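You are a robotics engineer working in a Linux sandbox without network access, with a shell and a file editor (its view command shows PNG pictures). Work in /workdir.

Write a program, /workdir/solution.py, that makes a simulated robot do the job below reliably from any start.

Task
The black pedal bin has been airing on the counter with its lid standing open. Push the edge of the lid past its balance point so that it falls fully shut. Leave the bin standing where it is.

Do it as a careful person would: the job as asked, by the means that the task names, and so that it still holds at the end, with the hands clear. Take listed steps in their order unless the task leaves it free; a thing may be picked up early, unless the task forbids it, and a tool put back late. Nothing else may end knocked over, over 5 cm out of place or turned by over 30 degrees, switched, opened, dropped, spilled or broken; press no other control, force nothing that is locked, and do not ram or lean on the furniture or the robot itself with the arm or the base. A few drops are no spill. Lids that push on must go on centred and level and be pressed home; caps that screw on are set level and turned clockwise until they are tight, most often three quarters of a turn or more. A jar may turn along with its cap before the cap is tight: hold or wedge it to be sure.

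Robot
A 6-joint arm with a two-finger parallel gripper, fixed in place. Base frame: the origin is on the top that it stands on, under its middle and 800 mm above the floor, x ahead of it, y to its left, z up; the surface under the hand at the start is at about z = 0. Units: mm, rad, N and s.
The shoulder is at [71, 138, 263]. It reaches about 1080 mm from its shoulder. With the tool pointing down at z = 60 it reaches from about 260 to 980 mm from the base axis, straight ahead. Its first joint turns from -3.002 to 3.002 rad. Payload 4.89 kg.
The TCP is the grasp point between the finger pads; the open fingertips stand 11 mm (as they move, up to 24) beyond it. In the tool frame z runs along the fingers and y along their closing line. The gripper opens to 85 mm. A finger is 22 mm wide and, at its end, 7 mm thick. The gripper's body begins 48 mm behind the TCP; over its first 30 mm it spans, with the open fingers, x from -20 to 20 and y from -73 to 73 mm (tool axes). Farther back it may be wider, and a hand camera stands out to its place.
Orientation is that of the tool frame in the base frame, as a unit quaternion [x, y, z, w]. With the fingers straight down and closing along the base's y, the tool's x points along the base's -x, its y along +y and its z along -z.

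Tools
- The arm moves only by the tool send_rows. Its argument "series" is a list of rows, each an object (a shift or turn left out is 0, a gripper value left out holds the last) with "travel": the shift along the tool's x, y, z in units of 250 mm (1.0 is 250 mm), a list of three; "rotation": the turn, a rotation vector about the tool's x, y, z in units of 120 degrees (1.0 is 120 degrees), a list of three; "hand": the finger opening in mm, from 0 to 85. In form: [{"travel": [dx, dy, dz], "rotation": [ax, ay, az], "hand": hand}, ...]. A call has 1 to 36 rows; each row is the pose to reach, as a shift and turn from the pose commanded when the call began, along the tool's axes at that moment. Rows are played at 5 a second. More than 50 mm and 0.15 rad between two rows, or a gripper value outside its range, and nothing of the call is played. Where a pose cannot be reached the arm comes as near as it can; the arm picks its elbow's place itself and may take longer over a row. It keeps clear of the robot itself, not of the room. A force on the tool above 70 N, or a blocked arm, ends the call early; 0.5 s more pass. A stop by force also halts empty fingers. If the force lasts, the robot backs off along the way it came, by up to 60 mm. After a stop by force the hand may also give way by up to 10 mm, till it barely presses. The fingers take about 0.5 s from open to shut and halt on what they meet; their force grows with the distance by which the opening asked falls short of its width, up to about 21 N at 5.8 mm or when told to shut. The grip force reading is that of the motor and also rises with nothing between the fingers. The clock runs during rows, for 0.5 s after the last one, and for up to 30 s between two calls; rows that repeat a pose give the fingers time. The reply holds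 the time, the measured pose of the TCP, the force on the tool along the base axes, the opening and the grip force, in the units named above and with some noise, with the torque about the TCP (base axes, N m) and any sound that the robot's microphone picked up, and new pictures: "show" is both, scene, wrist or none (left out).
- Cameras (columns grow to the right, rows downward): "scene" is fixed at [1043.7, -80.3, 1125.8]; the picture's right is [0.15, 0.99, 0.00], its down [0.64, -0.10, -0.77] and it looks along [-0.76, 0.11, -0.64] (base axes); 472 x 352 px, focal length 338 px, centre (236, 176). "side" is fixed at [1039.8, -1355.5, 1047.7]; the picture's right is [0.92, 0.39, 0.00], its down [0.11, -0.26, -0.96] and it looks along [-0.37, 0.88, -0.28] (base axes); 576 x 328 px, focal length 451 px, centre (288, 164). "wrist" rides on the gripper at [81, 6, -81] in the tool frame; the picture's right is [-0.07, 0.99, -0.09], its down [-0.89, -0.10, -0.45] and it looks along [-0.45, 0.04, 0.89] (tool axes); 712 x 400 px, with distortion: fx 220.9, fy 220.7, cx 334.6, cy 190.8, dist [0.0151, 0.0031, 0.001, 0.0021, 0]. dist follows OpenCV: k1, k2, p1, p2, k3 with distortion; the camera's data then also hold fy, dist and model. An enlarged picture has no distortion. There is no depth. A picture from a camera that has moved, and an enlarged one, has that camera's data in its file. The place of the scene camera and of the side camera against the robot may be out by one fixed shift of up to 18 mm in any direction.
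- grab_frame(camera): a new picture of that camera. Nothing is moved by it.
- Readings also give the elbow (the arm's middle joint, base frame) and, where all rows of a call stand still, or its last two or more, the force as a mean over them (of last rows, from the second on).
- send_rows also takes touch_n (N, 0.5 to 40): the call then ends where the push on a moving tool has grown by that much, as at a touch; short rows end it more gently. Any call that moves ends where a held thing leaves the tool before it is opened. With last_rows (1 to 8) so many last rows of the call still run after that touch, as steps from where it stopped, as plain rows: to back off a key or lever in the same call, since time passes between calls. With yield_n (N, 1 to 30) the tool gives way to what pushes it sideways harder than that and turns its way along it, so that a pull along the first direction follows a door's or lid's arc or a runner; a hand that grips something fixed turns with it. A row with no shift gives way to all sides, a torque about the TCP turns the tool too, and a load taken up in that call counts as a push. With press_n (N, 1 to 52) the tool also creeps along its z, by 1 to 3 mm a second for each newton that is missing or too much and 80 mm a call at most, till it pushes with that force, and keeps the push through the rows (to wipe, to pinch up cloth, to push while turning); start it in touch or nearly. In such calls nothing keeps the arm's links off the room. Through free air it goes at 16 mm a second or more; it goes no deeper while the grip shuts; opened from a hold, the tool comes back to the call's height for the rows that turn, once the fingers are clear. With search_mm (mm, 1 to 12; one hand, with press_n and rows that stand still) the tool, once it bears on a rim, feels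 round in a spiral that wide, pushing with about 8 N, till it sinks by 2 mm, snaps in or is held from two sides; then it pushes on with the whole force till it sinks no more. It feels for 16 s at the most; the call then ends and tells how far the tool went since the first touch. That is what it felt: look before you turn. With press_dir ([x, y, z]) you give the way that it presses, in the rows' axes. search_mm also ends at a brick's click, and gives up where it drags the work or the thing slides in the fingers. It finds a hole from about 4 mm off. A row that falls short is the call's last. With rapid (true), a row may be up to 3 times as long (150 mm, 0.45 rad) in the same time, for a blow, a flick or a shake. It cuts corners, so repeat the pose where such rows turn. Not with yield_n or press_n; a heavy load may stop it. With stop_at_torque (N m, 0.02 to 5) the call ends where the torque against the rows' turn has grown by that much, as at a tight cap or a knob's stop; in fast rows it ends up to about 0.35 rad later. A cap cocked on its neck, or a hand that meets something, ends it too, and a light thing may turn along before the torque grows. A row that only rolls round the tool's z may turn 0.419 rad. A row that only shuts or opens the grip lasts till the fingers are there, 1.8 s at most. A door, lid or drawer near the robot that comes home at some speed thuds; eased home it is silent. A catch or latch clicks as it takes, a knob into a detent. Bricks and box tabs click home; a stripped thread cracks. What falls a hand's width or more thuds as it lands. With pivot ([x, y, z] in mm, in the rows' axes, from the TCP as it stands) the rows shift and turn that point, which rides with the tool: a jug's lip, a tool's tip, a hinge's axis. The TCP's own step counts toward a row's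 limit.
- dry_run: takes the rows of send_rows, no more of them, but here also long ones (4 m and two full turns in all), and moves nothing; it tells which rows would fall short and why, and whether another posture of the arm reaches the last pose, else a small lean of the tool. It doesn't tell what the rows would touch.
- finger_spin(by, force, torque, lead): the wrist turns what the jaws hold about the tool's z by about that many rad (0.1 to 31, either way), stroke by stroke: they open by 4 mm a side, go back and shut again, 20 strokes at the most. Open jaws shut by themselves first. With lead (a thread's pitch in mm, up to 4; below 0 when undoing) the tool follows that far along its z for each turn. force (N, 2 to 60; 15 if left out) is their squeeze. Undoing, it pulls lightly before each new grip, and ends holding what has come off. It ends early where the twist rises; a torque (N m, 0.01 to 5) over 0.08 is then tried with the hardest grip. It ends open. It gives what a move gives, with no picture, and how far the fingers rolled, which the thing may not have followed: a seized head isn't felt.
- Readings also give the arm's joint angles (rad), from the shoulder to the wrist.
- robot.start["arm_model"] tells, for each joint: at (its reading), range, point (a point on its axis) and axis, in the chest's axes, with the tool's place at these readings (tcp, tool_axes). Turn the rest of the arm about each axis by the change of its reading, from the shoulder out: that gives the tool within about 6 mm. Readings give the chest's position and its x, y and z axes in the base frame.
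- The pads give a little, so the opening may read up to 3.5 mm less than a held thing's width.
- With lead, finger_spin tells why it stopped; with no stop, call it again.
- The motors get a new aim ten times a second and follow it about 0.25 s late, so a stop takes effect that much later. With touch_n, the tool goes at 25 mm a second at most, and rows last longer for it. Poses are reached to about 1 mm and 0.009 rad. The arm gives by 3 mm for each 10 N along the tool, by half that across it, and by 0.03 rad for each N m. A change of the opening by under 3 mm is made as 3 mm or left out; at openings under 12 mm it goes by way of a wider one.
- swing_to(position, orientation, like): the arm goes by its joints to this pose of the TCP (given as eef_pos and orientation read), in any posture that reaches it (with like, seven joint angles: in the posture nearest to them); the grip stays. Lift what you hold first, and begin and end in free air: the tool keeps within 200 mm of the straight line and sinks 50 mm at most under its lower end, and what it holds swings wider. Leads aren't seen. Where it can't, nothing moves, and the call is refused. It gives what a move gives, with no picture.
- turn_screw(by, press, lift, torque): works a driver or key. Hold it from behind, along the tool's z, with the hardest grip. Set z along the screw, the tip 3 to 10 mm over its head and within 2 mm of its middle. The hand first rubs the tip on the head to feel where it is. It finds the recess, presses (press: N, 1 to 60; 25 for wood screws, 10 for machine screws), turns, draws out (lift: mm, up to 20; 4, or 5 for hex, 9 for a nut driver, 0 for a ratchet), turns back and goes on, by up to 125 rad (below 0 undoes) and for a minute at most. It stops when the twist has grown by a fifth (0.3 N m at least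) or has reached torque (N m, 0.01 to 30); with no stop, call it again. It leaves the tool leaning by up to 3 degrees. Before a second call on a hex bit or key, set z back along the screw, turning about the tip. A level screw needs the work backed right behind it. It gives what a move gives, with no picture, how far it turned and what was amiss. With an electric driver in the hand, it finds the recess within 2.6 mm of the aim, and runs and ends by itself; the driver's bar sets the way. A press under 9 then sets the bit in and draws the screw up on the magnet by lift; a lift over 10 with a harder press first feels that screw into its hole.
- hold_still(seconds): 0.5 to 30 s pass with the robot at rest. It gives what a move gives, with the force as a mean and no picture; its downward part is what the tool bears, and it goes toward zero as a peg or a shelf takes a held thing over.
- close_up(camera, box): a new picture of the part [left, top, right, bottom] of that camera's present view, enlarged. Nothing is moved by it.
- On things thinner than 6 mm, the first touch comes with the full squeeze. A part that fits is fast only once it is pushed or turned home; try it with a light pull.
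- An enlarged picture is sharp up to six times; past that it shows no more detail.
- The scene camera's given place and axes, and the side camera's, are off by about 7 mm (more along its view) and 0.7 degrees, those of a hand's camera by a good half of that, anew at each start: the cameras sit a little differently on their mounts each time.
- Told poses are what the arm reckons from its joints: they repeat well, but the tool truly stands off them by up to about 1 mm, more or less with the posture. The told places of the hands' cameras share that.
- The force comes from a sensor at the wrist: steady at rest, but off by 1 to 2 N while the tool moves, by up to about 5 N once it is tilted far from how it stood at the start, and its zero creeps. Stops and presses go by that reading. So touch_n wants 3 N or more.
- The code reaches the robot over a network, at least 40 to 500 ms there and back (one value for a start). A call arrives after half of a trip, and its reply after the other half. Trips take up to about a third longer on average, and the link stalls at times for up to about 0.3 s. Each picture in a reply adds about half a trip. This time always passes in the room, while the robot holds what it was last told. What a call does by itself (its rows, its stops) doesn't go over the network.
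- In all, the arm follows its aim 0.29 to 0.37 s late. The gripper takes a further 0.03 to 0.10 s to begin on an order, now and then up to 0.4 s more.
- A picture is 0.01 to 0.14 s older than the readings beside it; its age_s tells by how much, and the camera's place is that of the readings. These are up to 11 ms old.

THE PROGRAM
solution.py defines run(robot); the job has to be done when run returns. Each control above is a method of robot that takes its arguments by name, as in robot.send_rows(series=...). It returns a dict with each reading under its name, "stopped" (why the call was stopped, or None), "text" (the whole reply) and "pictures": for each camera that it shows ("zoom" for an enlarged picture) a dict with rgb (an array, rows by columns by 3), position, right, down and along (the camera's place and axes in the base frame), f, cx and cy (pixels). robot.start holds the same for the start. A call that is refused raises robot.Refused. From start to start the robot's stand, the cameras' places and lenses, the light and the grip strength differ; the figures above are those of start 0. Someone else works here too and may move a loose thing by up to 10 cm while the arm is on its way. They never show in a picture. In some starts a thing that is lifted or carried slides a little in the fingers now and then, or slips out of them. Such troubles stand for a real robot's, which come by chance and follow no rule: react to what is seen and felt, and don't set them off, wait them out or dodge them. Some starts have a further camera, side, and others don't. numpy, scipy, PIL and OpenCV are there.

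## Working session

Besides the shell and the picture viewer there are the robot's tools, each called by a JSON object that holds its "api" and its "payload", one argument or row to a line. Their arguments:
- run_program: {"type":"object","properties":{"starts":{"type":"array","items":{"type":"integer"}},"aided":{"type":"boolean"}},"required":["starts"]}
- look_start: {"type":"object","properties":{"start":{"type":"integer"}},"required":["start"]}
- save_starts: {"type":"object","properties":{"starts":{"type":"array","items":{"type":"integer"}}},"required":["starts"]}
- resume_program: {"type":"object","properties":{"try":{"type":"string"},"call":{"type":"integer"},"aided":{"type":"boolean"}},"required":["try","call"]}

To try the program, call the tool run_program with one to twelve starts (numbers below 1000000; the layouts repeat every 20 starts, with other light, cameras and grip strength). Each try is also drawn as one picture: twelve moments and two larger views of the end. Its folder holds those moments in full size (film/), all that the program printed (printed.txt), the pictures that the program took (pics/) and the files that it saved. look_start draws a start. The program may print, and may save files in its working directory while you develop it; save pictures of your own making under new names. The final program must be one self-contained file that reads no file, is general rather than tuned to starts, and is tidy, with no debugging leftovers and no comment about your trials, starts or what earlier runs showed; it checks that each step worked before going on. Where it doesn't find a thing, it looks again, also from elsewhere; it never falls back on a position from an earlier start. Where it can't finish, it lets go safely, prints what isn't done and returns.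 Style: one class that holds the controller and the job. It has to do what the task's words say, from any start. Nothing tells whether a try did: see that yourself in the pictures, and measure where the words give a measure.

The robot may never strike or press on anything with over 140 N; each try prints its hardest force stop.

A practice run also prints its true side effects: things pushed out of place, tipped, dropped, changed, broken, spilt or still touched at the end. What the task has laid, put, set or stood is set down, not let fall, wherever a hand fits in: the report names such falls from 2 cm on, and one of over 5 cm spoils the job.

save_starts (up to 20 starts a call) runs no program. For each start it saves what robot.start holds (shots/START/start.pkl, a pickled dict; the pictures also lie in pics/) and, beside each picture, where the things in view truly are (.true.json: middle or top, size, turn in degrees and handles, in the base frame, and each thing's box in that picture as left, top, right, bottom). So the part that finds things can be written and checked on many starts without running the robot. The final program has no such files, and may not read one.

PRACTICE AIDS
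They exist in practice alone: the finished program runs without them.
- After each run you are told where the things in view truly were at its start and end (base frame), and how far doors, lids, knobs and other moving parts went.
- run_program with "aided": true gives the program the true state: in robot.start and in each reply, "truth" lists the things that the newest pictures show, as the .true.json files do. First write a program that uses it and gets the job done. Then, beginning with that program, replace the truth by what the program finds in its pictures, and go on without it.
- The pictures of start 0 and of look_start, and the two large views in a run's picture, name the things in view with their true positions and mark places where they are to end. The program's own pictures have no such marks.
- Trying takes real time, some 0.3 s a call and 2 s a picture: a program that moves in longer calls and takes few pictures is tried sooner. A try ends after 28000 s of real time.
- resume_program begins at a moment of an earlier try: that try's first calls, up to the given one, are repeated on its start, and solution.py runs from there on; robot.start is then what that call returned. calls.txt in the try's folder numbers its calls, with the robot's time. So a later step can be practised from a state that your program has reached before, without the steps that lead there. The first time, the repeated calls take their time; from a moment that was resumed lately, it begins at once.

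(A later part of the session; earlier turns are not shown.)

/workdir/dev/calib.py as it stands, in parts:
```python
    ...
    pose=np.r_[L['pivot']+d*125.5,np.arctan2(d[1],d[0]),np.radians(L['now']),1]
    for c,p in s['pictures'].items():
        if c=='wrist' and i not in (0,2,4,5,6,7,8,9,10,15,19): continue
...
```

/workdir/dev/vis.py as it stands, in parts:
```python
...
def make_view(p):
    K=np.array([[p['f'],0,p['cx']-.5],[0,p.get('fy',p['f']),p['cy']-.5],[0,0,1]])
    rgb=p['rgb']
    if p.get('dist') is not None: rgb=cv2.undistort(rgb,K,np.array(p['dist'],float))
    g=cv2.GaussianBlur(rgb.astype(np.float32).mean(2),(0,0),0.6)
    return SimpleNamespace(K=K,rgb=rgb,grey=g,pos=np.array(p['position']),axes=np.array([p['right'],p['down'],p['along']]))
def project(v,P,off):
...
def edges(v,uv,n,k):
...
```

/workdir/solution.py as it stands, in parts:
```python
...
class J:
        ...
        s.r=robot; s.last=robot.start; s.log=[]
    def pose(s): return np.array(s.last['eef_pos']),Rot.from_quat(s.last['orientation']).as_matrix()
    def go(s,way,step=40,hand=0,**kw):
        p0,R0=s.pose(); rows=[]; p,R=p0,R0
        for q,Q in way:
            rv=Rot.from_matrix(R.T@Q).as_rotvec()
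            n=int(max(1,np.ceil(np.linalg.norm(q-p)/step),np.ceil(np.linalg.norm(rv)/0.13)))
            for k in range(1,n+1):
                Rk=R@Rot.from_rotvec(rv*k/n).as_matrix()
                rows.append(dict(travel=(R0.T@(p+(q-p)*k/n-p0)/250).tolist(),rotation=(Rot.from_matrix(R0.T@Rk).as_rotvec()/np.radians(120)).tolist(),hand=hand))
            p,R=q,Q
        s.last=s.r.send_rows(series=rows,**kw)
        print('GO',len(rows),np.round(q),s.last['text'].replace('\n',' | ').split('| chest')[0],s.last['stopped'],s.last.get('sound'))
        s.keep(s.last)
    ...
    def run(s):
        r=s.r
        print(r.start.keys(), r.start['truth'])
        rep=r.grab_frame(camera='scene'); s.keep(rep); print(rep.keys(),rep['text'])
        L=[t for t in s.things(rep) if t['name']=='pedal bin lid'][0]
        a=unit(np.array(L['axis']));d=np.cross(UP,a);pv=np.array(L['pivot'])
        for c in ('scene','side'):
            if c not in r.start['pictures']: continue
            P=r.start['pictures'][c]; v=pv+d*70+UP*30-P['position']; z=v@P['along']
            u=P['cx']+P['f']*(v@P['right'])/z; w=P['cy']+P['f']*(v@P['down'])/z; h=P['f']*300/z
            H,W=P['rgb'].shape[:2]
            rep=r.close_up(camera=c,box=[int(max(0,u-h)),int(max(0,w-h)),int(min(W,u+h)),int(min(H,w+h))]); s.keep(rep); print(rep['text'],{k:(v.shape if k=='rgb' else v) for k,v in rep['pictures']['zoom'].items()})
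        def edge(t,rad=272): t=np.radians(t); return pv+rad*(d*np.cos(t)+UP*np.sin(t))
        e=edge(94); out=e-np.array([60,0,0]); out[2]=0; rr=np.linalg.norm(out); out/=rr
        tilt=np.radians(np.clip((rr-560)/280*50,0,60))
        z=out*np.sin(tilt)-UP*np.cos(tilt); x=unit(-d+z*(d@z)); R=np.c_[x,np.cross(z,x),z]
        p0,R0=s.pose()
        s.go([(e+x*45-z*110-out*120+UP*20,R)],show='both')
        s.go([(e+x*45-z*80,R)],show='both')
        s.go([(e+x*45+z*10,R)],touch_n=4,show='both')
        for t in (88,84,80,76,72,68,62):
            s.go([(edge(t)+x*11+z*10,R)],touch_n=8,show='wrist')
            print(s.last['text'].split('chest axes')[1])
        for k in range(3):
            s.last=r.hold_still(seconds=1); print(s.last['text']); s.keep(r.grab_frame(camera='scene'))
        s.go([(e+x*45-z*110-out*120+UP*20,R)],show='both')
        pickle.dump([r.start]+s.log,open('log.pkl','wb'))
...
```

```bash
cd /workdir; cat > dev/core.py <<'E'
"""Shut the lid of the pedal bin by tipping its top edge past the balance point.

The bin is found by fitting its outline to the edges in the pictures. The shut
fingers then reach behind the lid's top edge and nudge it towards the bin's
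mouth until it falls. Units: mm, rad, N and s.
"""
from itertools import product
from types import SimpleNamespace

import cv2
import numpy as np
from scipy.ndimage import map_coordinates
from scipy.optimize import least_squares
from scipy.spatial.transform import Rotation

UP = np.array([0.0, 0.0, 1.0])


def unit(v):
    return v / np.maximum(np.linalg.norm(v, axis=-1, keepdims=True), 1e-9)


def turn(rotation_vector):
    return cv2.Rodrigues(np.array(rotation_vector, float))[0]


def turn_between(frame, other):
    """Rotation vector that takes one frame to the other, in the first one's axes."""
    return Rotation.from_matrix(frame.T @ other).as_rotvec()


def bearing(v):
    return np.arctan2(v[..., 1], v[..., 0])


def ring(radius, height, count=48):
    angles = np.arange(count) * 2 * np.pi / count
    return np.c_[radius * np.cos(angles), radius * np.sin(angles), np.full(count, height)]


def grid(across, upward, step):
    """Shifts that fill a box round the origin."""
    spans = [np.arange(-size, size + 1, step) for size in (across, across, upward)]
    return np.array(list(product(*spans)), float)


# ---------------------------------------------------------------- the bin's shape
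# The bin's frame has its origin on the body's axis at the height of the hinge and
# x pointing away from the hinge. The lid is given as it lies when shut.
# A bin pose is [x, y, z, heading, lid angle, scale].
HEADING, LID_ANGLE, SCALE = 3, 4, 5
HINGE = 125.5           # from the body's axis back to the hinge
LID_LENGTH = 269.0      # from the hinge to the end of the tab
TAB_THICKNESS = 8.0
DOME_HEIGHT = 25.0
MOUTH = ring(115.8, -3.0)
UNDERSIDE = ring(124.7, 0.0)
PARTS = {
    "body": np.r_[ring(121.7, -3.0), ring(120.0, -280.0)],
    "lid": np.r_[UNDERSIDE, ring(122.7, 10.8), ring(100.0, 23.0), ring(60.0, DOME_HEIGHT)],
    "tab": np.array(list(product((110.0, LID_LENGTH - HINGE), (-35.0, 35.0),
                                 (2.0, TAB_THICKNESS)))),
    "mouth": MOUTH,
}
HIDDEN_BY = {"body": ("lid", "tab"), "lid": ("body", "tab"),
             "tab": ("body", "lid"), "mouth": ("lid", "tab")}

# ---------------------------------------------------------------- seeing
MOUTH_HEIGHTS = np.arange(295.0, 400.0, 20.0)   # where the search looks for the mouth
EDGE_DIRECTIONS = 16
SIZE_SPREAD = 0.02
FIXED_CAMERA_SPREAD = np.array([12.0, 12.0, 15.0, 0.012, 0.012, 0.012])
WRIST_CAMERA_SPREAD = np.array([3.0, 3.0, 4.0, 0.006, 0.006, 0.006])
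MIN_SUPPORT = 0.55      # share of the visible outline that has to lie on edges
MIN_OUTLINE = 30        # fewest outline points that make a picture count
MOVED = 12.0            # a shift of the bin that calls for a new survey
SHUT = np.radians(3.0)

# ---------------------------------------------------------------- the robot
FINGERTIP = np.array([-11.0, 0.0, 22.0])    # pushing corner of the shut fingers, tool frame
HAND_BALLS = np.array([                     # x, y, z and radius, tool frame
    [0, 0, 16, 16], [0, 0, -5, 22], [0, 0, -30, 28], [0, 35, -38, 24], [0, -35, -38, 24],
    [0, 55, -60, 24], [0, -55, -60, 24], [0, 0, -75, 42], [0, 0, -130, 50]], float)
LINK_RADIUS = 65.0
JOINT_MARGIN = np.array([0.1, 0.1, 0.0, 0.35, 0.2, 0.2, 0.1])
ROW_SHIFT, ROW_TURN, ROWS_PER_CALL = 35.0, 0.12, 36
TUCKED_REACH = 350.0    # the hand's distance from the first joint when drawn in

# ---------------------------------------------------------------- the push
OVERLAP = 28.0          # how far the fingertips reach down behind the lid's edge
GAP = 28.0              # room between fingers and lid on the way in
HOVER = 40.0            # fingertips over the lid's edge before they go in
CLEARANCE = 90.0        # the TCP's least height over the lid while the arm travels
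EASE_OUT = 0.07         # the fingertips leave the hinge by this much per mm pushed
PUSH_TO = np.radians(68.0)
PUSH_FURTHER = np.radians(15.0)     # added each time that the lid stays up
TOUCH_N = 5.0
ATTEMPTS = 6


def place(pose, points, on_lid):
    """Points of the bin in the base frame; those on the lid turn with it."""
    angle = pose[LID_ANGLE] * on_lid
    cos, sin = np.cos(angle), np.sin(angle)
    along, across, above = points[:, 0] + HINGE, points[:, 1], points[:, 2]
    turned = np.c_[along * cos - above * sin - HINGE, across, along * sin + above * cos]
    return pose[:3] + pose[SCALE] * turned @ turn(UP * pose[HEADING]).T


def lid_top(pose):
    """The greatest height that the lid reaches on its swing."""
    return pose[2] + LID_LENGTH * pose[SCALE]


def edge_maps(grey):
    """For each direction, how plainly the picture gets lighter that way near each pixel."""
    down, right = np.gradient(np.log(cv2.GaussianBlur(grey, (0, 0), 0.8) + 15.0))
    strength = np.tanh((np.hypot(right, down) / 0.05) ** 2)
    direction = np.arctan2(down, right)
    maps = []
    for k in range(EDGE_DIRECTIONS):
        agreement = np.maximum(np.cos(direction - 2 * np.pi * k / EDGE_DIRECTIONS), 0.0) ** 12
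        spread = cv2.dilate(np.float32(strength * agreement), np.ones((3, 3)))
        maps.append(cv2.GaussianBlur(spread, (0, 0), 0.8))
    return np.pad(np.array(maps)[:, 1:-1, 1:-1], ((0, 0), (1, 1), (1, 1)))


def make_view(camera, picture, balls):
    """A picture freed of distortion, with its camera and the robot's bulk at that time.

    error is the fitted shift and turn of the camera on its mount, in its own axes.
    """
    lens = np.array([[picture["f"], 0.0, picture["cx"] - 0.5],
                     [0.0, picture.get("fy", picture["f"]), picture["cy"] - 0.5],
                     [0.0, 0.0, 1.0]])
    grey = np.asarray(picture["rgb"], np.float32).mean(axis=2)
    if picture.get("dist") is not None:
        maps = cv2.initUndistortRectifyMap(lens, np.array(picture["dist"], float), None,
                                           lens, grey.shape[::-1], cv2.CV_32FC1)
        grey = cv2.remap(grey, *maps, cv2.INTER_LINEAR, borderMode=cv2.BORDER_REPLICATE)
    grey = cv2.GaussianBlur(grey, (0, 0), 0.6)
    return SimpleNamespace(
        camera=camera, grey=grey, edges=edge_maps(grey), size=np.array(grey.shape[::-1]),
        focal=lens.diagonal()[:2], centre=lens[:2, 2], position=np.array(picture["position"]),
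        axes=np.array([picture["right"], picture["down"], picture["along"]]),
        balls=balls, error=np.zeros(6))


def project(view, points, error=None):
    error = view.error if error is None else error
    local = ((points - view.position) @ view.axes.T - error[:3]) @ turn(error[3:])
    return local[..., :2] / np.maximum(local[..., 2:], 20.0) * view.focal + view.centre


def edge_score(view, pixels, normals):
    columns, rows = np.moveaxis(np.clip(np.rint(pixels), 0, view.size - 1).astype(int), -1, 0)
    directions = np.rint(bearing(normals) * EDGE_DIRECTIONS / (2 * np.pi)).astype(int)
    return view.edges[directions % EDGE_DIRECTIONS, rows, columns]


def ring_score(view, rings):
    """How well each of these circles in space encloses something dark."""
    pixels = project(view, rings)
    normals = (np.roll(pixels, -1, axis=1) - np.roll(pixels, 1, axis=1))[..., ::-1] * (1, -1)
    outward = np.sum(normals * (pixels - pixels.mean(axis=1, keepdims=True)), axis=2)
    return edge_score(view, pixels, normals * np.sign(outward)[..., None]).mean(axis=1)


def behind_robot(view, points):
    rays = points - view.position
    centres = view.balls[:, :3] - view.position
    depth = unit(rays) @ centres.T
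    grazed = np.sum(centres ** 2, axis=1) - depth ** 2 < view.balls[:, 3] ** 2
    return np.any(grazed & (depth > 0) & (depth < np.linalg.norm(rays, axis=1)[:, None]), axis=1)


def outline(view, pose):
    """Points along the bin's visible contours, with their pixels and outward normals."""
    corners, hulls = {}, {}
    for name, points in PARTS.items():
        pixels = np.float32(project(view, place(pose, points, name in ("lid", "tab"))))
        order = cv2.convexHull(pixels, returnPoints=False)[:, 0]
        corners[name], hulls[name] = points[order], pixels[order]
    pieces = []
    for name, hull in hulls.items():
        sides = np.roll(hull, -1, axis=0) - hull
        spans = np.roll(corners[name], -1, axis=0) - corners[name]
        run_length = np.r_[0.0, np.cumsum(np.linalg.norm(sides, axis=1))]
        stops = np.interp(np.arange(1.0, run_length[-1] - 1.0, 3.0), run_length,
                          np.arange(len(run_length)))
        side, share = stops.astype(int), stops[:, None] % 1.0
        points = corners[name][side] + spans[side] * share
        on_lid = np.full(len(side), name in ("lid", "tab"))
        placed = place(pose, points, on_lid)
        pixels = project(view, placed)
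        seen = np.all((pixels > 4) & (pixels < view.size - 5), axis=1)
        seen &= ~behind_robot(view, placed)
        if name == "body":      # only its upright sides: the rim may be lighter than the room
            seen &= spans[side, 2] != 0.0
        for other in HIDDEN_BY[name]:
            seen &= np.array([cv2.pointPolygonTest(hulls[other], pixel, True) < -1.5
                              for pixel in pixels.tolist()], bool)
        normals = unit(sides[side, ::-1] * (1, -1))
        pieces.append([values[seen] for values in (points, on_lid, pixels, normals)])
    points, on_lid, pixels, normals = (np.concatenate(values) for values in zip(*pieces))
    return SimpleNamespace(points=points, on_lid=on_lid, pixels=pixels, normals=normals)


def match_outline(view, pose, reach):
    """The outline, with the offset in pixels to the best dark-to-light edge across it."""
    line = outline(view, pose)
    steps = np.arange(-reach - 0.5, reach + 0.51, 0.25)
    samples = line.pixels[:, None] + line.normals[:, None] * steps[:, None]
    profile = map_coordinates(view.grey, [samples[..., 1], samples[..., 0]], mode="nearest")
    rise, steps = profile[:, 4:] - profile[:, :-4], steps[2:-2]
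    best = np.argmax(rise * np.exp(-0.5 * (steps / reach) ** 2), axis=1)
    each = np.arange(len(best))
    line.offset = steps[best]
    line.found = ((rise[each, best] > 1.0 + 0.04 * profile[each, best])
                  & (np.abs(line.offset) < reach))
    return line


def support(view, pose):
    """The share of the visible outline that lies on edges of the picture."""
    line = match_outline(view, pose, 2.5)
    if len(line.points) < MIN_OUTLINE:
        return 0.0
    return np.mean(line.found & (np.abs(line.offset) <= 1.0))


def best_shift(view, pose, shifts):
    """The shift of the bin that explains most edges, and the weight of that evidence."""
    line = outline(view, pose)
    pixels = project(view, place(pose, line.points, line.on_lid) + shifts[:, None])
    evidence = np.sum(edge_score(view, pixels, line.normals) - 0.45, axis=1)
    return shifts[np.argmax(evidence)], evidence.max()


def fit(views, pose, calibrate=False):
    """Draw the outline onto the edges of these views.

    With calibrate, the bin's size and the cameras' errors are fitted as well.
    """
    errors = {view.camera: view.error for view in views}
    spread = np.concatenate([WRIST_CAMERA_SPREAD if camera == "wrist" else FIXED_CAMERA_SPREAD
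                             for camera in errors])
    values = np.concatenate([pose, *errors.values()])
    units = np.r_[10.0, 10.0, 10.0, 0.05, 0.05, SIZE_SPREAD, spread]
    free = len(values) if calibrate else SCALE

    def unpack(step):
        stepped = values + np.pad(step, (0, len(values) - free)) * units
        return stepped, dict(zip(errors, stepped[6:].reshape(-1, 6)))

    def misfit(step, lines):
        stepped, trial_errors = unpack(step)
        terms = [0.1 * (stepped[:6] - pose) / units[:6],
                 [(stepped[SCALE] - 1.0) / SIZE_SPREAD], stepped[6:] / spread]
        for view, line in zip(views, lines):
            pixels = project(view, place(stepped, line.points, line.on_lid),
                             trial_errors[view.camera])
            miss = np.sum((pixels - line.pixels) * line.normals, axis=1) - line.offset
            miss = miss[line.found]
            terms.append(np.sign(miss) * 0.6 * np.sqrt(np.log1p((miss / 0.6) ** 2)))
        return np.concatenate(terms)

    for reach in (5.0, 4.0, 3.0, 2.0, 2.0):
        lines = [match_outline(view, values, reach) for view in views]
        values, errors = unpack(least_squares(misfit, np.zeros(free), args=(lines,),
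                                              max_nfev=12).x)
        for view in views:
            view.error = errors[view.camera]
    return values[:6]


def mouth_candidates(view, count=6):
    """Dark round openings in the picture, each as its places at the heights searched."""
    rows, columns = np.nonzero(view.grey[::2, ::2] < np.percentile(view.grey, 50))
    pixels = 2.0 * np.c_[columns, rows]
    rays = np.c_[(pixels - view.centre) / view.focal, np.ones(len(pixels))]
    rays = rays @ turn(view.error[3:]).T @ view.axes
    pixels, rays = pixels[rays[:, 2] < -0.1], rays[rays[:, 2] < -0.1]
    eye = view.position + view.error[:3] @ view.axes
    places = np.array([eye + rays * (height - eye[2]) / rays[:, 2:] for height in MOUTH_HEIGHTS])
    score = np.max([ring_score(view, level[:, None] + MOUTH[::2]) for level in places], axis=0)
    candidates = []
    while len(candidates) < count and np.any(score > 0.3):
        best = np.argmax(score)
        candidates.append(places[:, best])
        score[np.linalg.norm(pixels - pixels[best], axis=1) < 7.0] = 0.0
    return candidates


def search_view(view):
    """The pose of the open bin from one picture, or None."""
    stances = np.array([[0.0, 0.0, 0.0, heading, angle, 1.0]
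                        for heading in np.radians(np.arange(0, 360, 4))
                        for angle in np.radians((45, 60, 70, 80, 86, 90, 94, 99))])
    lids = np.array([place(stance, UNDERSIDE, True) for stance in stances])
    guesses = []
    for places in mouth_candidates(view):
        scores = np.array([ring_score(view, lids + at) + ring_score(view, MOUTH[None] + at)
                           for at in places])
        level, stance = np.unravel_index(np.argmax(scores), scores.shape)
        guesses.append((scores.max(), np.r_[places[level], stances[stance, 3:]]))
    guesses.sort(key=lambda guess: -guess[0])
    poses = [fit([view], pose) for _, pose in guesses[:3]]
    poses = [pose for pose in poses if support(view, pose) >= MIN_SUPPORT]
    return max(poses, key=lambda pose: best_shift(view, pose, np.zeros((1, 3)))[1], default=None)


def find_open_bin(views):
    """The pose of the open bin and the views that agree on it, or None and no views."""
    for first in views:
        pose = search_view(first)
        if pose is None:
            continue
        agreeing = [first]
        for view in views:
            if view is not first:
                shift, _ = best_shift(view, pose, grid(54, 54, 6))
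                own = fit([view], np.r_[pose[:3] + shift, pose[3:]])
                if support(view, own) >= MIN_SUPPORT:
                    view.error = view.error + np.r_[view.axes @ (pose - own)[:3], 0.0, 0.0, 0.0]
                    agreeing.append(view)
        pose = fit(agreeing, pose, calibrate=True)
        agreeing = [view for view in agreeing if support(view, pose) >= MIN_SUPPORT]
        if agreeing:
            return pose, agreeing
    return None, []


def track_bin(view, pose):
    """The pose of the bin near a known one, with its lid at any angle, or None."""
    guesses = []
    for angle in (pose[LID_ANGLE], *np.radians(np.arange(0, 100, 5))):
        guess = pose.copy()
        guess[LID_ANGLE] = angle
        shift, evidence = best_shift(view, guess, grid(120, 0, 5))
        guess[:3] += shift
        guesses.append((evidence, guess))
    found = fit([view], max(guesses, key=lambda guess: guess[0])[1])
    return found if support(view, found) >= MIN_SUPPORT else None


def push_path(pose, frame, end_angle):
    """TCP places for a hand in this frame: over the lid, behind its edge, along the push.

    The fingertips spiral away from the hinge, so that they never bear down on the bin.
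    """
    front = turn(UP * pose[HEADING])[:, 0]
    hinge = pose[:3] - front * HINGE * pose[SCALE]
    fingers = frame[:, 2]
    slope = max(0.0, np.arctan2(-fingers @ front, -fingers[2]))
    along = LID_LENGTH * pose[SCALE] - OVERLAP
    behind = max(DOME_HEIGHT, TAB_THICKNESS + OVERLAP * np.tan(slope))
    radius = np.hypot(along, behind)
    touch_angle = pose[LID_ANGLE] + np.arctan2(behind, along)
    angles = np.linspace(touch_angle + GAP / np.cos(slope) / radius, end_angle, 10)[:, None]
    radii = radius * (1.0 + EASE_OUT * (touch_angle - angles))
    tips = hinge + radii * (front * np.cos(angles) + UP * np.sin(angles))
    over = tips[0] + fingers * (lid_top(pose) + HOVER - tips[0, 2]) / fingers[2]
    return np.vstack([over, tips]) - frame @ FINGERTIP


class BinCloser:
    """The controller and the job. A step that cannot be done raises RuntimeError."""

    def __init__(self, robot):
        self.robot = robot
        self.state = robot.start
        model = robot.start["arm_model"]
        chest = np.array(robot.start["chest position"])
        chest_axes = np.array(robot.start["chest axes"])
        self.model = SimpleNamespace(
            joints=np.array(model["at"]), limits=np.array(model["range"]).T,
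            points=chest + np.array(model["point"]) @ chest_axes,
            axes=np.array(model["axis"]) @ chest_axes,
            tcp=chest + np.array(model["tcp"]) @ chest_axes, frame=self.frame)
        self.base = self.model.points[0] * (1.0, 1.0, 0.0)
        self.travel_height = MOUTH_HEIGHTS[-1] + LID_LENGTH + CLEARANCE
        self.bin = None     # the bin's pose as last measured
        self.views = []     # the views that it was measured in

    # ------------------------------------------------------------ kinematics
    @property
    def tcp(self):
        return np.array(self.state["eef_pos"])

    @property
    def frame(self):
        return Rotation.from_quat(self.state["orientation"]).as_matrix()

    @property
    def joints(self):
        return np.array(self.state["joint angles"])

    def forward(self, joints):
        """The TCP, the tool's frame, and each joint's place and axis."""
        rotation, shift, points, axes = np.eye(3), np.zeros(3), [], []
        for point, axis, angle in zip(self.model.points, self.model.axes,
                                      joints - self.model.joints):
            points.append(rotation @ point + shift)
            axes.append(rotation @ axis)
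            rotation = rotation @ turn(axis * angle)
            shift = points[-1] - rotation @ point
        return (rotation @ self.model.tcp + shift, rotation @ self.model.frame,
                np.array(points), np.array(axes))

    def inverse(self, tcp, frame):
        """Joint angles for a pose, in the present posture and clear of the limits, or None."""
        low, high = self.model.limits[0] + JOINT_MARGIN, self.model.limits[1] - JOINT_MARGIN
        joints = self.joints
        joints[0] += bearing(tcp - self.base) - bearing(self.tcp - self.base)
        for _ in range(30):
            joints = np.clip(joints, low, high)
            at, held, points, axes = self.forward(joints)
            miss = np.r_[tcp - at, 300.0 * (frame[:, 2] - held[:, 2])]
            if np.linalg.norm(miss) < 0.5:
                roll = joints[-1] + turn_between(held, frame)[2]
                joints[-1] = (roll + np.pi) % (2 * np.pi) - np.pi
                return joints if low[-1] <= joints[-1] <= high[-1] else None
            rates = np.c_[np.cross(axes, at - points), 300.0 * np.cross(axes, held[:, 2])]
            step = np.linalg.solve(rates @ rates.T + 100.0 * np.eye(len(joints)), rates @ miss)
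            joints = joints + step / max(1.0, np.abs(step).max() / 0.4)
        return None

    def balls(self):
        """Balls that cover the arm and the hand as they stand."""
        base, shoulder, _, elbow, *wrist = self.forward(self.joints)[2]
        chain = [base, shoulder, elbow + shoulder - base, elbow, *wrist]
        arm = np.vstack([np.linspace(a, b, 8) for a, b in zip(chain, chain[1:])])
        hand = self.tcp + HAND_BALLS[:, :3] @ self.frame.T
        return np.r_[np.c_[arm, np.full(len(arm), LINK_RADIUS)], np.c_[hand, HAND_BALLS[:, 3]]]

    # ------------------------------------------------------------ moving
    def follow(self, poses, **guard):
        """Move through (TCP, frame) poses with shut fingers; tell whether the hand arrived."""
        steps, (at, held) = [], (self.tcp, self.frame)
        for tcp, frame in poses:
            twist = turn_between(held, frame)
            count = 1 + int(max(np.linalg.norm(tcp - at) / ROW_SHIFT,
                                np.linalg.norm(twist) / ROW_TURN))
            steps += [(at + (tcp - at) * share, held @ turn(twist * share))
                      for share in np.arange(1, count + 1) / count]
            at, held = tcp, frame
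        steps += [steps[-1]] * 2    # lets the arm settle before a picture
        for first in range(0, len(steps), ROWS_PER_CALL):
            rows = [{"travel": ((tcp - self.tcp) @ self.frame / 250.0).tolist(),
                     "rotation": (turn_between(self.frame, frame) / np.radians(120)).tolist(),
                     "hand": 0.0} for tcp, frame in steps[first:first + ROWS_PER_CALL]]
            self.state = self.robot.send_rows(series=rows, **guard)
            if self.state["stopped"]:
                return False
        return np.linalg.norm(self.tcp - at) < 8.0

    def slide(self, places, **guard):
        """Move through TCP places without turning the hand."""
        return self.follow([(tcp, self.frame) for tcp in places], **guard)

    def swing(self, tcp, frame):
        """Go to a pose in free air by the joints, so that none of them meets its limit."""
        start, goal = self.joints, self.inverse(tcp, frame)
        if goal is None:
            raise RuntimeError("the arm cannot reach a place that it needs")
        count = 4 + int(np.abs(goal - start).max() / 0.07)
        shares = (1.0 - np.cos(np.pi * np.arange(1, count) / count)) / 2.0
        poses = [self.forward(start + (goal - start) * share)[:2] for share in shares]
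        if not self.follow(poses + [(tcp, frame)]):
            raise RuntimeError(f"the arm did not get through ({self.state['stopped']})")

    def rise(self):
        """Lift a low hand straight up past the lid's height, then draw it in."""
        if self.tcp[2] > self.travel_height - HOVER:
            return
        outward = (self.tcp - self.base) * (1.0, 1.0, 0.0)
        tucked = unit(outward) * min(np.linalg.norm(outward), TUCKED_REACH)
        if not self.slide([self.base + outward + UP * (self.travel_height - HOVER / 2),
                           self.base + tucked + UP * (self.travel_height + HOVER)]):
            raise RuntimeError("the hand could not be lifted clear")

    # ------------------------------------------------------------ looking
    def view(self, camera):
        picture = self.robot.grab_frame(camera=camera)["pictures"][camera]
        view = make_view(camera, picture, self.balls())
        for known in self.views:
            if known.camera == camera:
                view.error = known.error
        return view

    def cameras(self):
        return [camera for camera in ("scene", "side", "wrist")
                if camera in self.robot.start["pictures"]]

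    def measure(self, views=None):
        """Find the open bin afresh; tell whether it was seen."""
        pose, views = find_open_bin(views or [self.view(camera) for camera in self.cameras()])
        if pose is not None:
            self.bin, self.views = pose, views
            self.travel_height = lid_top(pose) + CLEARANCE
        return pose is not None

    def track(self):
        """The bin's present pose from the first calibrated camera that sees it, or None."""
        for camera in self.cameras():
            if any(view.camera == camera for view in self.views):
                pose = track_bin(self.view(camera), self.bin)
                if pose is not None:
                    return pose
        return None

    def bin_unchanged(self):
        pose = self.track()
        if pose is None:
            return False
        moved = place(pose, PARTS["tab"], True) - place(self.bin, PARTS["tab"], True)
        return np.linalg.norm(moved[:, :2], axis=1).max() < MOVED

    def lid_is_shut(self):
        pose = self.track()
        return pose is not None and abs(pose[LID_ANGLE]) < SHUT

    def look_around(self):
        """Look for the bin with the arm turned to other sides."""
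        self.rise()
        downward = np.diag([-1.0, 1.0, -1.0])
        for side in np.radians((0.0, -45.0, 45.0)):
            facing = turn(UP * side)
            self.swing(self.base + facing[:, 0] * TUCKED_REACH + UP * self.travel_height,
                       facing @ turn([0.0, -0.6, 0.0]) @ downward)
            if self.measure():
                return
        raise RuntimeError("no open pedal bin was found")

    # ------------------------------------------------------------ planning
    def choose_frame(self, end_angle):
        """The most upright hand that reaches the whole push.

        The flat side of the fingers lies along the lid's edge, with the camera behind
        the lid, where the falling lid cannot meet it.
        """
        front, hinge_axis, _ = turn(UP * self.bin[HEADING]).T
        outward = unit((self.bin[:3] - front * HINGE - self.base) * (1.0, 1.0, 0.0))
        options = []
        for lean, veer, roll in product(np.radians(np.arange(0, 76, 5)),
                                        np.radians((0, -10, 10, -20, 20)),
                                        np.radians((0, -15, 15))):
            fingers = turn(UP * veer) @ outward * np.sin(lean) - UP * np.cos(lean)
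            back = unit(np.cross(hinge_axis, fingers))
            frame = np.c_[back, np.cross(fingers, back), fingers] @ turn(UP * roll)
            slope = np.arctan2(abs(fingers @ front), -fingers[2])
            options.append((slope + 0.5 * lean + 0.2 * abs(veer) + 4.0 * abs(roll), frame))
        for _, frame in sorted(options, key=lambda option: option[0]):
            path = push_path(self.bin, frame, end_angle)
            if (all(self.inverse(tcp, frame) is not None for tcp in path[[0, 1, 5, -1]])
                    and self.viewpoint(frame) is not None):
                return frame
        raise RuntimeError("the lid's edge is out of reach")

    def viewpoint(self, frame):
        """A TCP place from which the wrist camera sees the bin beside the fingers, or None."""
        middle = place(self.bin, np.array([[-HINGE / 2, 0.0, HINGE / 2]]), False)[0]
        for distance in np.arange(520.0, 280.0, -20.0):
            tcp = middle - frame @ (50.0, 0.0, distance)
            tcp[2] = max(tcp[2], self.travel_height)
            if self.inverse(tcp, frame) is not None:
                return tcp
        return None

    # ------------------------------------------------------------ the job
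    def survey(self, end_angle):
        """Measure the bin from close by; tell whether the wrist camera saw it well."""
        frame, expected = self.choose_frame(end_angle), self.bin
        self.rise()
        self.swing(self.viewpoint(frame), frame)
        if not self.measure():
            self.look_around()
            return False
        return (any(view.camera == "wrist" for view in self.views)
                and np.linalg.norm((self.bin - expected)[:2]) < 50.0)

    def tip_lid(self, end_angle):
        """Reach behind the lid's edge, push it over and back off; tell whether it was pushed."""
        frame = self.choose_frame(end_angle)
        over, behind, *arc = push_path(self.bin, frame, end_angle)
        home = self.viewpoint(frame)
        self.swing(home, frame)
        ready = (self.follow([(over, frame)], touch_n=TOUCH_N) and self.bin_unchanged()
                 and self.follow([(behind, frame)], touch_n=TOUCH_N) and self.bin_unchanged())
        if ready:
            self.follow([(tcp, frame) for tcp in arc], touch_n=TOUCH_N)
            self.state = self.robot.hold_still(seconds=1.5)
        self.back_off()
        if not self.follow([(home, frame)]):
            raise RuntimeError("the hand could not be drawn back")
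        return ready

    def back_off(self):
        """Draw the fingers out along their length and away from the lid's back."""
        lift = self.travel_height - HOVER / 2 - self.tcp[2]
        if lift > 0.0:
            way = 0.2 * self.frame[:, 0] - self.frame[:, 2]
            self.slide([self.tcp + way * lift / way[2]])

    def shut_lid(self):
        pictures = self.robot.start["pictures"]
        if not self.measure([make_view(camera, pictures[camera], self.balls())
                             for camera in self.cameras()]):
            self.look_around()
        end_angle = PUSH_TO
        for _ in range(ATTEMPTS):
            if self.survey(end_angle) and self.tip_lid(end_angle):
                if self.lid_is_shut():
                    return
                end_angle = max(end_angle - PUSH_FURTHER, 2 * PUSH_FURTHER)
        raise RuntimeError("the lid did not fall")

    def run(self):
        try:
            self.shut_lid()
            print("Done: the lid has fallen shut and the hand is clear.")
        except (RuntimeError, self.robot.Refused) as reason:
            print(f"Not done: the bin's lid was not seen to be shut, as {reason}.")


def run(robot):
    BinCloser(robot).run()
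E
cat > dev/evalstart.py <<'E'
import sys;sys.path.insert(0,'dev')
from core import *
import pickle,json,time,os
def truepose(things):
    L=[x for x in things if 'bin' in x['name']][0]
    d=unit(np.cross(UP,L['axis'])); return np.r_[L['pivot']+d*125.5,np.arctan2(d[1],d[0]),np.radians(L['now']),1]
def tab(p): return place(p,np.array([[LID_LENGTH-HINGE,0,4.]]),True)[0]
def err(p,t):
    if p is None: return 'NONE'
    return f"{np.round((tab(p)-tab(t))@turn(UP*t[3])).astype(int)} y{np.degrees((p[3]-t[3]+np.pi)%(2*np.pi)-np.pi):.0f} a{np.degrees(p[4]-t[4]):.0f}"
if __name__=='__main__':
  ids=sorted(map(int,os.listdir('shots')))
  for i in ids[int(sys.argv[1])::2]:
    s=pickle.load(open(f'shots/{i}/start.pkl','rb')); T=truepose(json.load(open(f'shots/{i}/pics/000_scene.true.json'))['things'])
    c=BinCloser(SimpleNamespace(start=s)); line=f'{i}:'
    V=[make_view(k,s['pictures'][k],c.balls()) for k in c.cameras()]
    for v in V:
        p=search_view(v); line+=f" {v.camera[:2]} "+('-' if p is None else f"{np.linalg.norm(tab(p)-tab(T)):.0f}/{support(v,p):.2f}")
    t=time.time(); c.measure(V); t1=time.time()
    F=c.choose_frame(PUSH_TO); front=turn(UP*c.bin[3])[:,0]
    print(line,'| all',err(c.bin,T),f'{c.bin[5]:.3f}',len(c.views),f'{t1-t:.1f}s {time.time()-t1:.1f}s lean {np.degrees(np.arccos(-F[2,2])):.0f} slope {np.degrees(np.arctan2(-F[:,2]@front,-F[2,2])):.0f}',np.int_(c.viewpoint(F)),flush=True)
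E
export OMP_NUM_THREADS=1; python3 dev/evalstart.py 0 > dev/e0.txt 2>&1 & python3 dev/evalstart.py 1 > dev/e1.txt 2>&1; wait; sort -n dev/e0.txt dev/e1.txt
```

```text
0: sc 22/0.86 si 19/0.88 wr 9/0.75 | all [ 2  5 -5] y0 a-0 1.008 3 1.2s 0.1s lean 0 slope 0 [538  -5 724]
1: sc 30/0.92 si 20/0.89 wr 24/0.80 | all [2 7 2] y-0 a-0 1.002 3 1.3s 0.2s lean 40 slope 25 [ 407 -249  788]
2: sc 13/0.88 si 10/0.90 wr 8/0.82 | all [-4 -3 10] y-0 a0 0.994 3 1.5s 0.1s lean 20 slope 2 [ 394 -399  794]
3: sc 9/0.88 si 10/0.89 wr 21/0.75 | all [ 3 -1  7] y-0 a-0 0.996 3 1.3s 0.2s lean 35 slope 28 [ 390 -251  812]
4: sc 2/0.88 si 8/0.86 wr 10/0.86 | all [-3 -1  2] y-0 a-0 1.001 3 1.2s 0.1s lean 20 slope 0 [ 429 -461  764]
5: sc 20/0.86 si 9/0.93 wr - | all [ 6 -2  7] y-0 a0 1.003 2 1.1s 0.1s lean 40 slope -0 [558 115 808]
6: sc 18/0.85 si 15/0.90 wr 12/0.91 | all [-7  9 -5] y-0 a0 1.005 3 1.3s 0.1s lean 25 slope 9 [ 429 -246  844]
7: sc 11/0.93 si 11/0.91 wr 17/0.88 | all [-6  3 -2] y-0 a0 1.001 3 1.1s 0.2s lean 10 slope -1 [ 474 -404  717]
8: sc 5/0.78 si 22/0.89 wr 14/0.84 | all [-1  0 10] y-0 a-0 0.998 3 1.2s 0.5s lean 10 slope -8 [ 464 -420  716]
9: sc 19/0.93 si 17/0.76 wr 11/0.81 | all [ 0 -3 -6] y1 a0 1.001 3 1.4s 0.6s lean 15 slope -7 [ 470 -503  695]
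10: sc 8/0.84 si 14/0.83 wr 10/0.81 | all [-5 -1 -2] y0 a-0 1.001 3 1.5s 0.2s lean 10 slope -2 [ 448 -425  723]
11: sc 21/0.91 si 9/0.87 wr - | all [1 7 4] y-0 a-0 0.994 3 1.3s 0.1s lean 30 slope 2 [459 429 809]
12: sc 2/0.84 si 13/0.94 wr 709/0.61 | all [ -5  10 -15] y-0 a0 1.002 3 1.5s 0.2s lean 40 slope 23 [ 419 -244  774]
13: sc 15/0.91 si 7/0.94 wr 581/0.58 | all [2 2 5] y-0 a0 1.001 3 1.3s 0.1s lean 20 slope 0 [ 419 -449  770]
14: sc 14/0.86 si 25/0.91 wr 3/0.86 | all [-1 -4  6] y-0 a-0 0.998 3 1.6s 0.2s lean 30 slope 20 [ 411 -228  847]
15: sc 21/0.83 si 8/0.88 wr 20/0.85 | all [-5  0  2] y0 a0 1.001 3 1.4s 0.5s lean 15 slope -2 [ 482 -431  716]
16: sc 10/0.90 si 6/0.92 wr 44/0.89 | all [10 -8 12] y0 a-0 1.000 3 1.3s 0.1s lean 25 slope 4 [ 414 -339  834]
17: sc 31/0.84 si 15/0.83 wr 4/0.84 | all [1 1 4] y-0 a-0 1.004 3 1.5s 0.1s lean 30 slope 20 [ 404 -212  840]
18: sc 27/0.87 si 23/0.89 wr 2/0.82 | all [ 1 -3  0] y-0 a-0 0.999 3 1.5s 0.1s lean 30 slope 17 [ 409 -259  845]
19: sc 8/0.86 si 10/0.79 wr 9/0.83 | all [-7  0  4] y0 a0 1.002 3 1.3s 0.8s lean 15 slope -3 [ 440 -453  722]
20: sc 18/0.83 si 11/0.90 wr - | all [-1  0  2] y0 a0 1.004 3 1.5s 0.1s lean 0 slope 0 [534  -7 733]
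21: sc 18/0.90 si 14/0.90 wr 731/0.58 | all [-7 -7  6] y-0 a-0 0.998 3 1.3s 0.2s lean 40 slope 26 [ 413 -239  792]
22: sc 15/0.91 si 19/0.84 wr 11/0.87 | all [-7  7 -1] y-0 a0 1.007 3 1.3s 0.1s lean 20 slope 2 [ 398 -400  799]
23: sc 9/0.85 si 11/0.89 wr 6/0.82 | all [-7 -1 -5] y-0 a-0 1.005 3 1.2s 0.2s lean 35 slope 28 [ 396 -252  799]
24: sc 11/0.95 si 7/0.91 wr 31/0.73 | all [-8  7 -3] y1 a-0 1.003 3 1.3s 0.1s lean 20 slope 0 [ 438 -466  758]
25: sc 19/0.86 si 7/0.89 wr - | all [1 5 4] y-1 a-0 0.998 2 1.2s 0.1s lean 40 slope 0 [566 119 804]
26: sc 16/0.86 si 22/0.89 wr 94/0.84 | all [-6 -2  4] y-0 a0 0.999 3 1.3s 0.1s lean 25 slope 9 [ 423 -238  853]
27: sc 12/0.96 si 21/0.90 wr 8/0.78 | all [ 3 -1  1] y0 a-0 1.000 3 1.4s 0.2s lean 10 slope -1 [ 468 -408  720]
28: sc 34/0.80 si 12/0.87 wr 25/0.91 | all [ 2 -1 13] y0 a0 1.000 3 1.5s 0.9s lean 15 slope -12 [ 437 -400  755]
29: sc 23/0.78 si 13/0.91 wr - | all [ 6 -3  9] y0 a-0 1.001 3 1.4s 0.5s lean 20 slope -6 [ 434 -507  719]
30: sc 21/0.94 si 17/0.83 wr 536/0.75 | all [5 2 6] y-0 a-0 1.004 3 1.5s 0.3s lean 10 slope -2 [ 448 -437  712]
31: sc 11/0.97 si 15/0.92 wr 36/0.68 | all [  0   9 -14] y-0 a0 1.002 3 1.4s 0.1s lean 30 slope 2 [456 422 807]
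32: sc 20/0.84 si 11/0.91 wr 4/0.92 | all [ 0 -1  5] y-0 a-0 0.999 3 1.5s 0.2s lean 40 slope 24 [ 414 -234  794]
33: sc 13/0.91 si 13/0.90 wr 5/0.82 | all [-2  3 -1] y-1 a0 0.997 3 1.3s 0.1s lean 20 slope 0 [ 422 -446  765]
34: sc 6/0.80 si 7/0.89 wr 6/0.87 | all [-3 -4  0] y-0 a-0 1.003 3 1.4s 0.1s lean 30 slope 21 [ 412 -228  840]
35: sc 9/0.89 si 7/0.89 wr 6/0.80 | all [-2 -6  0] y-0 a0 0.998 3 1.4s 0.5s lean 15 slope -2 [ 475 -431  715]
36: sc 17/0.86 si 16/0.93 wr 13/0.96 | all [  7 -10   9] y1 a-0 0.998 3 1.4s 0.1s lean 25 slope 4 [ 415 -337  831]
37: sc 11/0.93 si 16/0.81 wr 10/0.78 | all [-2  0 -4] y-0 a-0 1.002 3 1.4s 0.2s lean 30 slope 20 [ 407 -213  832]
38: sc 12/0.84 si 16/0.86 wr 56/0.80 | all [-6  1 -6] y0 a0 1.004 3 1.3s 0.1s lean 30 slope 21 [ 379 -290  835]
39: sc 24/0.80 si 15/0.85 wr - | all [-8  2 10] y0 a-0 1.002 2 1.4s 0.6s lean 15 slope -2 [ 447 -450  713]
5040: sc 12/0.78 si 19/0.85 wr - | all [2 3 7] y-0 a-0 1.001 3 1.5s 0.1s lean 0 slope 0 [535  -7 738]
5041: sc 17/0.87 si 9/0.88 wr 124/0.73 | all [ 6  1 -8] y-0 a-2 1.000 3 1.5s 0.2s lean 40 slope 25 [ 408 -244  778]
5042: sc 22/0.93 si 18/0.85 wr 8/0.81 | all [-1  8 -2] y-0 a0 1.004 3 1.6s 0.1s lean 20 slope 2 [ 395 -403  798]
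5043: sc 14/0.91 si 8/0.91 wr 5/0.83 | all [-1  4 -1] y-0 a-0 0.999 3 1.3s 0.2s lean 35 slope 28 [ 393 -255  804]
5044: sc 18/0.89 si 3/0.92 wr 13/0.87 | all [-5 -2 -6] y0 a0 1.008 3 1.3s 0.1s lean 20 slope 0 [ 429 -460  754]
5045: sc 18/0.89 si 12/0.83 wr - | all [  1 -12   0] y-0 a0 0.993 2 1.2s 0.1s lean 40 slope 0 [549 118 802]
5046: sc 20/0.91 si 16/0.88 wr 8/0.97 | all [-6  1 -3] y0 a-0 1.010 3 1.4s 0.1s lean 25 slope 9 [ 425 -241  844]
5047: sc 21/0.86 si 14/0.93 wr 8/0.84 | all [-4  1 -3] y0 a0 1.009 3 1.4s 0.2s lean 10 slope -1 [ 472 -405  715]
5048: sc 9/0.85 si 19/0.94 wr 22/0.82 | all [-7  6  0] y-0 a-0 1.005 3 1.4s 0.6s lean 10 slope -8 [ 468 -413  704]
5049: sc 21/0.83 si 12/0.90 wr 14/0.69 | all [-3  6 -6] y1 a-0 1.005 3 1.3s 0.6s lean 15 slope -9 [ 487 -490  695]
5050: sc 15/0.89 si 20/0.85 wr 11/0.77 | all [-3  3 -4] y0 a0 0.998 3 1.3s 0.2s lean 10 slope -2 [ 453 -432  703]
5051: sc 19/0.88 si 19/0.84 wr 13/0.91 | all [ 0  7 -2] y0 a-0 1.006 3 1.3s 0.1s lean 30 slope 2 [454 422 818]
5052: sc 24/0.85 si 11/0.91 wr - | all [-6  6  8] y-0 a-0 1.006 3 1.2s 0.2s lean 40 slope 29 [ 374 -274  792]
5053: sc 24/0.90 si 15/0.83 wr 6/0.81 | all [-5  9 -3] y-1 a0 1.013 3 1.3s 0.1s lean 20 slope 0 [ 427 -450  759]
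5054: sc 30/0.84 si 14/0.89 wr 3/0.89 | all [-1  1  1] y-0 a-1 1.005 3 1.6s 0.1s lean 30 slope 20 [ 413 -232  840]
5055: sc 16/0.85 si 13/0.87 wr 7/0.96 | all [-5 -3 -4] y1 a0 1.002 3 1.1s 0.5s lean 15 slope -2 [ 480 -430  710]
5056: sc 21/0.92 si 8/0.89 wr - | all [ -7  12 -16] y-0 a0 1.003 3 1.3s 0.1s lean 25 slope 4 [ 430 -344  823]
5057: sc 18/0.86 si 20/0.86 wr 265/0.63 | all [-7 -5 -8] y0 a-0 1.000 3 1.4s 0.1s lean 30 slope 20 [ 410 -210  829]
5058: sc 13/0.83 si 14/0.89 wr 8/0.86 | all [-10  -2  -6] y-0 a0 1.010 3 1.2s 0.1s lean 30 slope 22 [ 382 -287  833]
5059: sc 8/0.81 si 7/0.79 wr 552/0.67 | all [  2   6 -36] y0 a0 1.007 3 1.5s 0.5s lean 10 slope -5 [ 480 -454  689]
```

```bash
cd /workdir; cat > dev/suffix.py <<'E'


import pickle
class Spy:
    def __init__(s, r):
        s.r=r; s.start=r.start; s.Refused=r.Refused; s.log=[('start',r.start)]; s.T=None; s.note(r.start)
    def note(s,rep):
        for L in rep.get('truth') or []:
            if 'bin' in L['name'] and 'pivot' in L:
                d=unit(np.cross(UP,L['axis'])); T=np.r_[L['pivot']+d*125.5,np.arctan2(d[1],d[0]),np.radians(L['now']),1]
                if s.T is None or np.any(T!=s.T): print('   TRUE',L['pivot'],L['axis'],L['now'])
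                s.T=T
    def __getattr__(s,name):
        def call(**kw):
            rep=getattr(s.r,name)(**kw); s.log.append((name,rep))
            if 'eef_pos' in rep:
                print(name[:4],len(kw.get('series',[])),rep['time_s'],rep['eef_pos'],'F',rep['force'],rep['stopped'] or '',[l for l in rep['text'].split('chest axes')[1].split('\n')[1:]] or '')
            s.note(rep); return rep
        return call
def _tab(p): return place(p,np.array([[LID_LENGTH-HINGE,0,4.]]),True)[0]
def _err(p,t):
    if p is None: return 'NONE'
    if t is None: return f'{np.round(p[:3])} {np.round(np.degrees(p[3:5]),1)} s{p[5]:.3f}'
    return f"err {np.round((_tab(p)-_tab(t))@turn(UP*t[3])).astype(int)} y{np.degrees((p[3]-t[3]+np.pi)%(2*np.pi)-np.pi):.1f} a{np.degrees(p[4]-t[4]):.1f} s{p[5]:.3f}"
class Dev(BinCloser):
    def measure(s,*a):
        ok=super().measure(*a); print('  MEASURE',ok,_err(s.bin,s.robot.T),[(v.camera,round(float(support(v,s.bin)),2)) for v in s.views]); return ok
    def track(s,*a):
        p=super().track(*a); print('  TRACK',_err(p,s.robot.T)); return p
    def follow(s,poses,**g):
        if SPLIT and g and len(poses)>3:
            for p in poses:
                if not super().follow([p],**g): return False
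                s.robot.grab_frame(camera='scene')
            return True
        return super().follow(poses,**g)
def run(robot):
    spy=Spy(robot)
    try: Dev(spy).run()
    finally: pickle.dump(spy.log,open('log.pkl','wb'))
SPLIT=False
E
cat dev/core.py dev/suffix.py > solution.py; echo "SPLIT=True" >> solution.py
```

```text
(no output)
```

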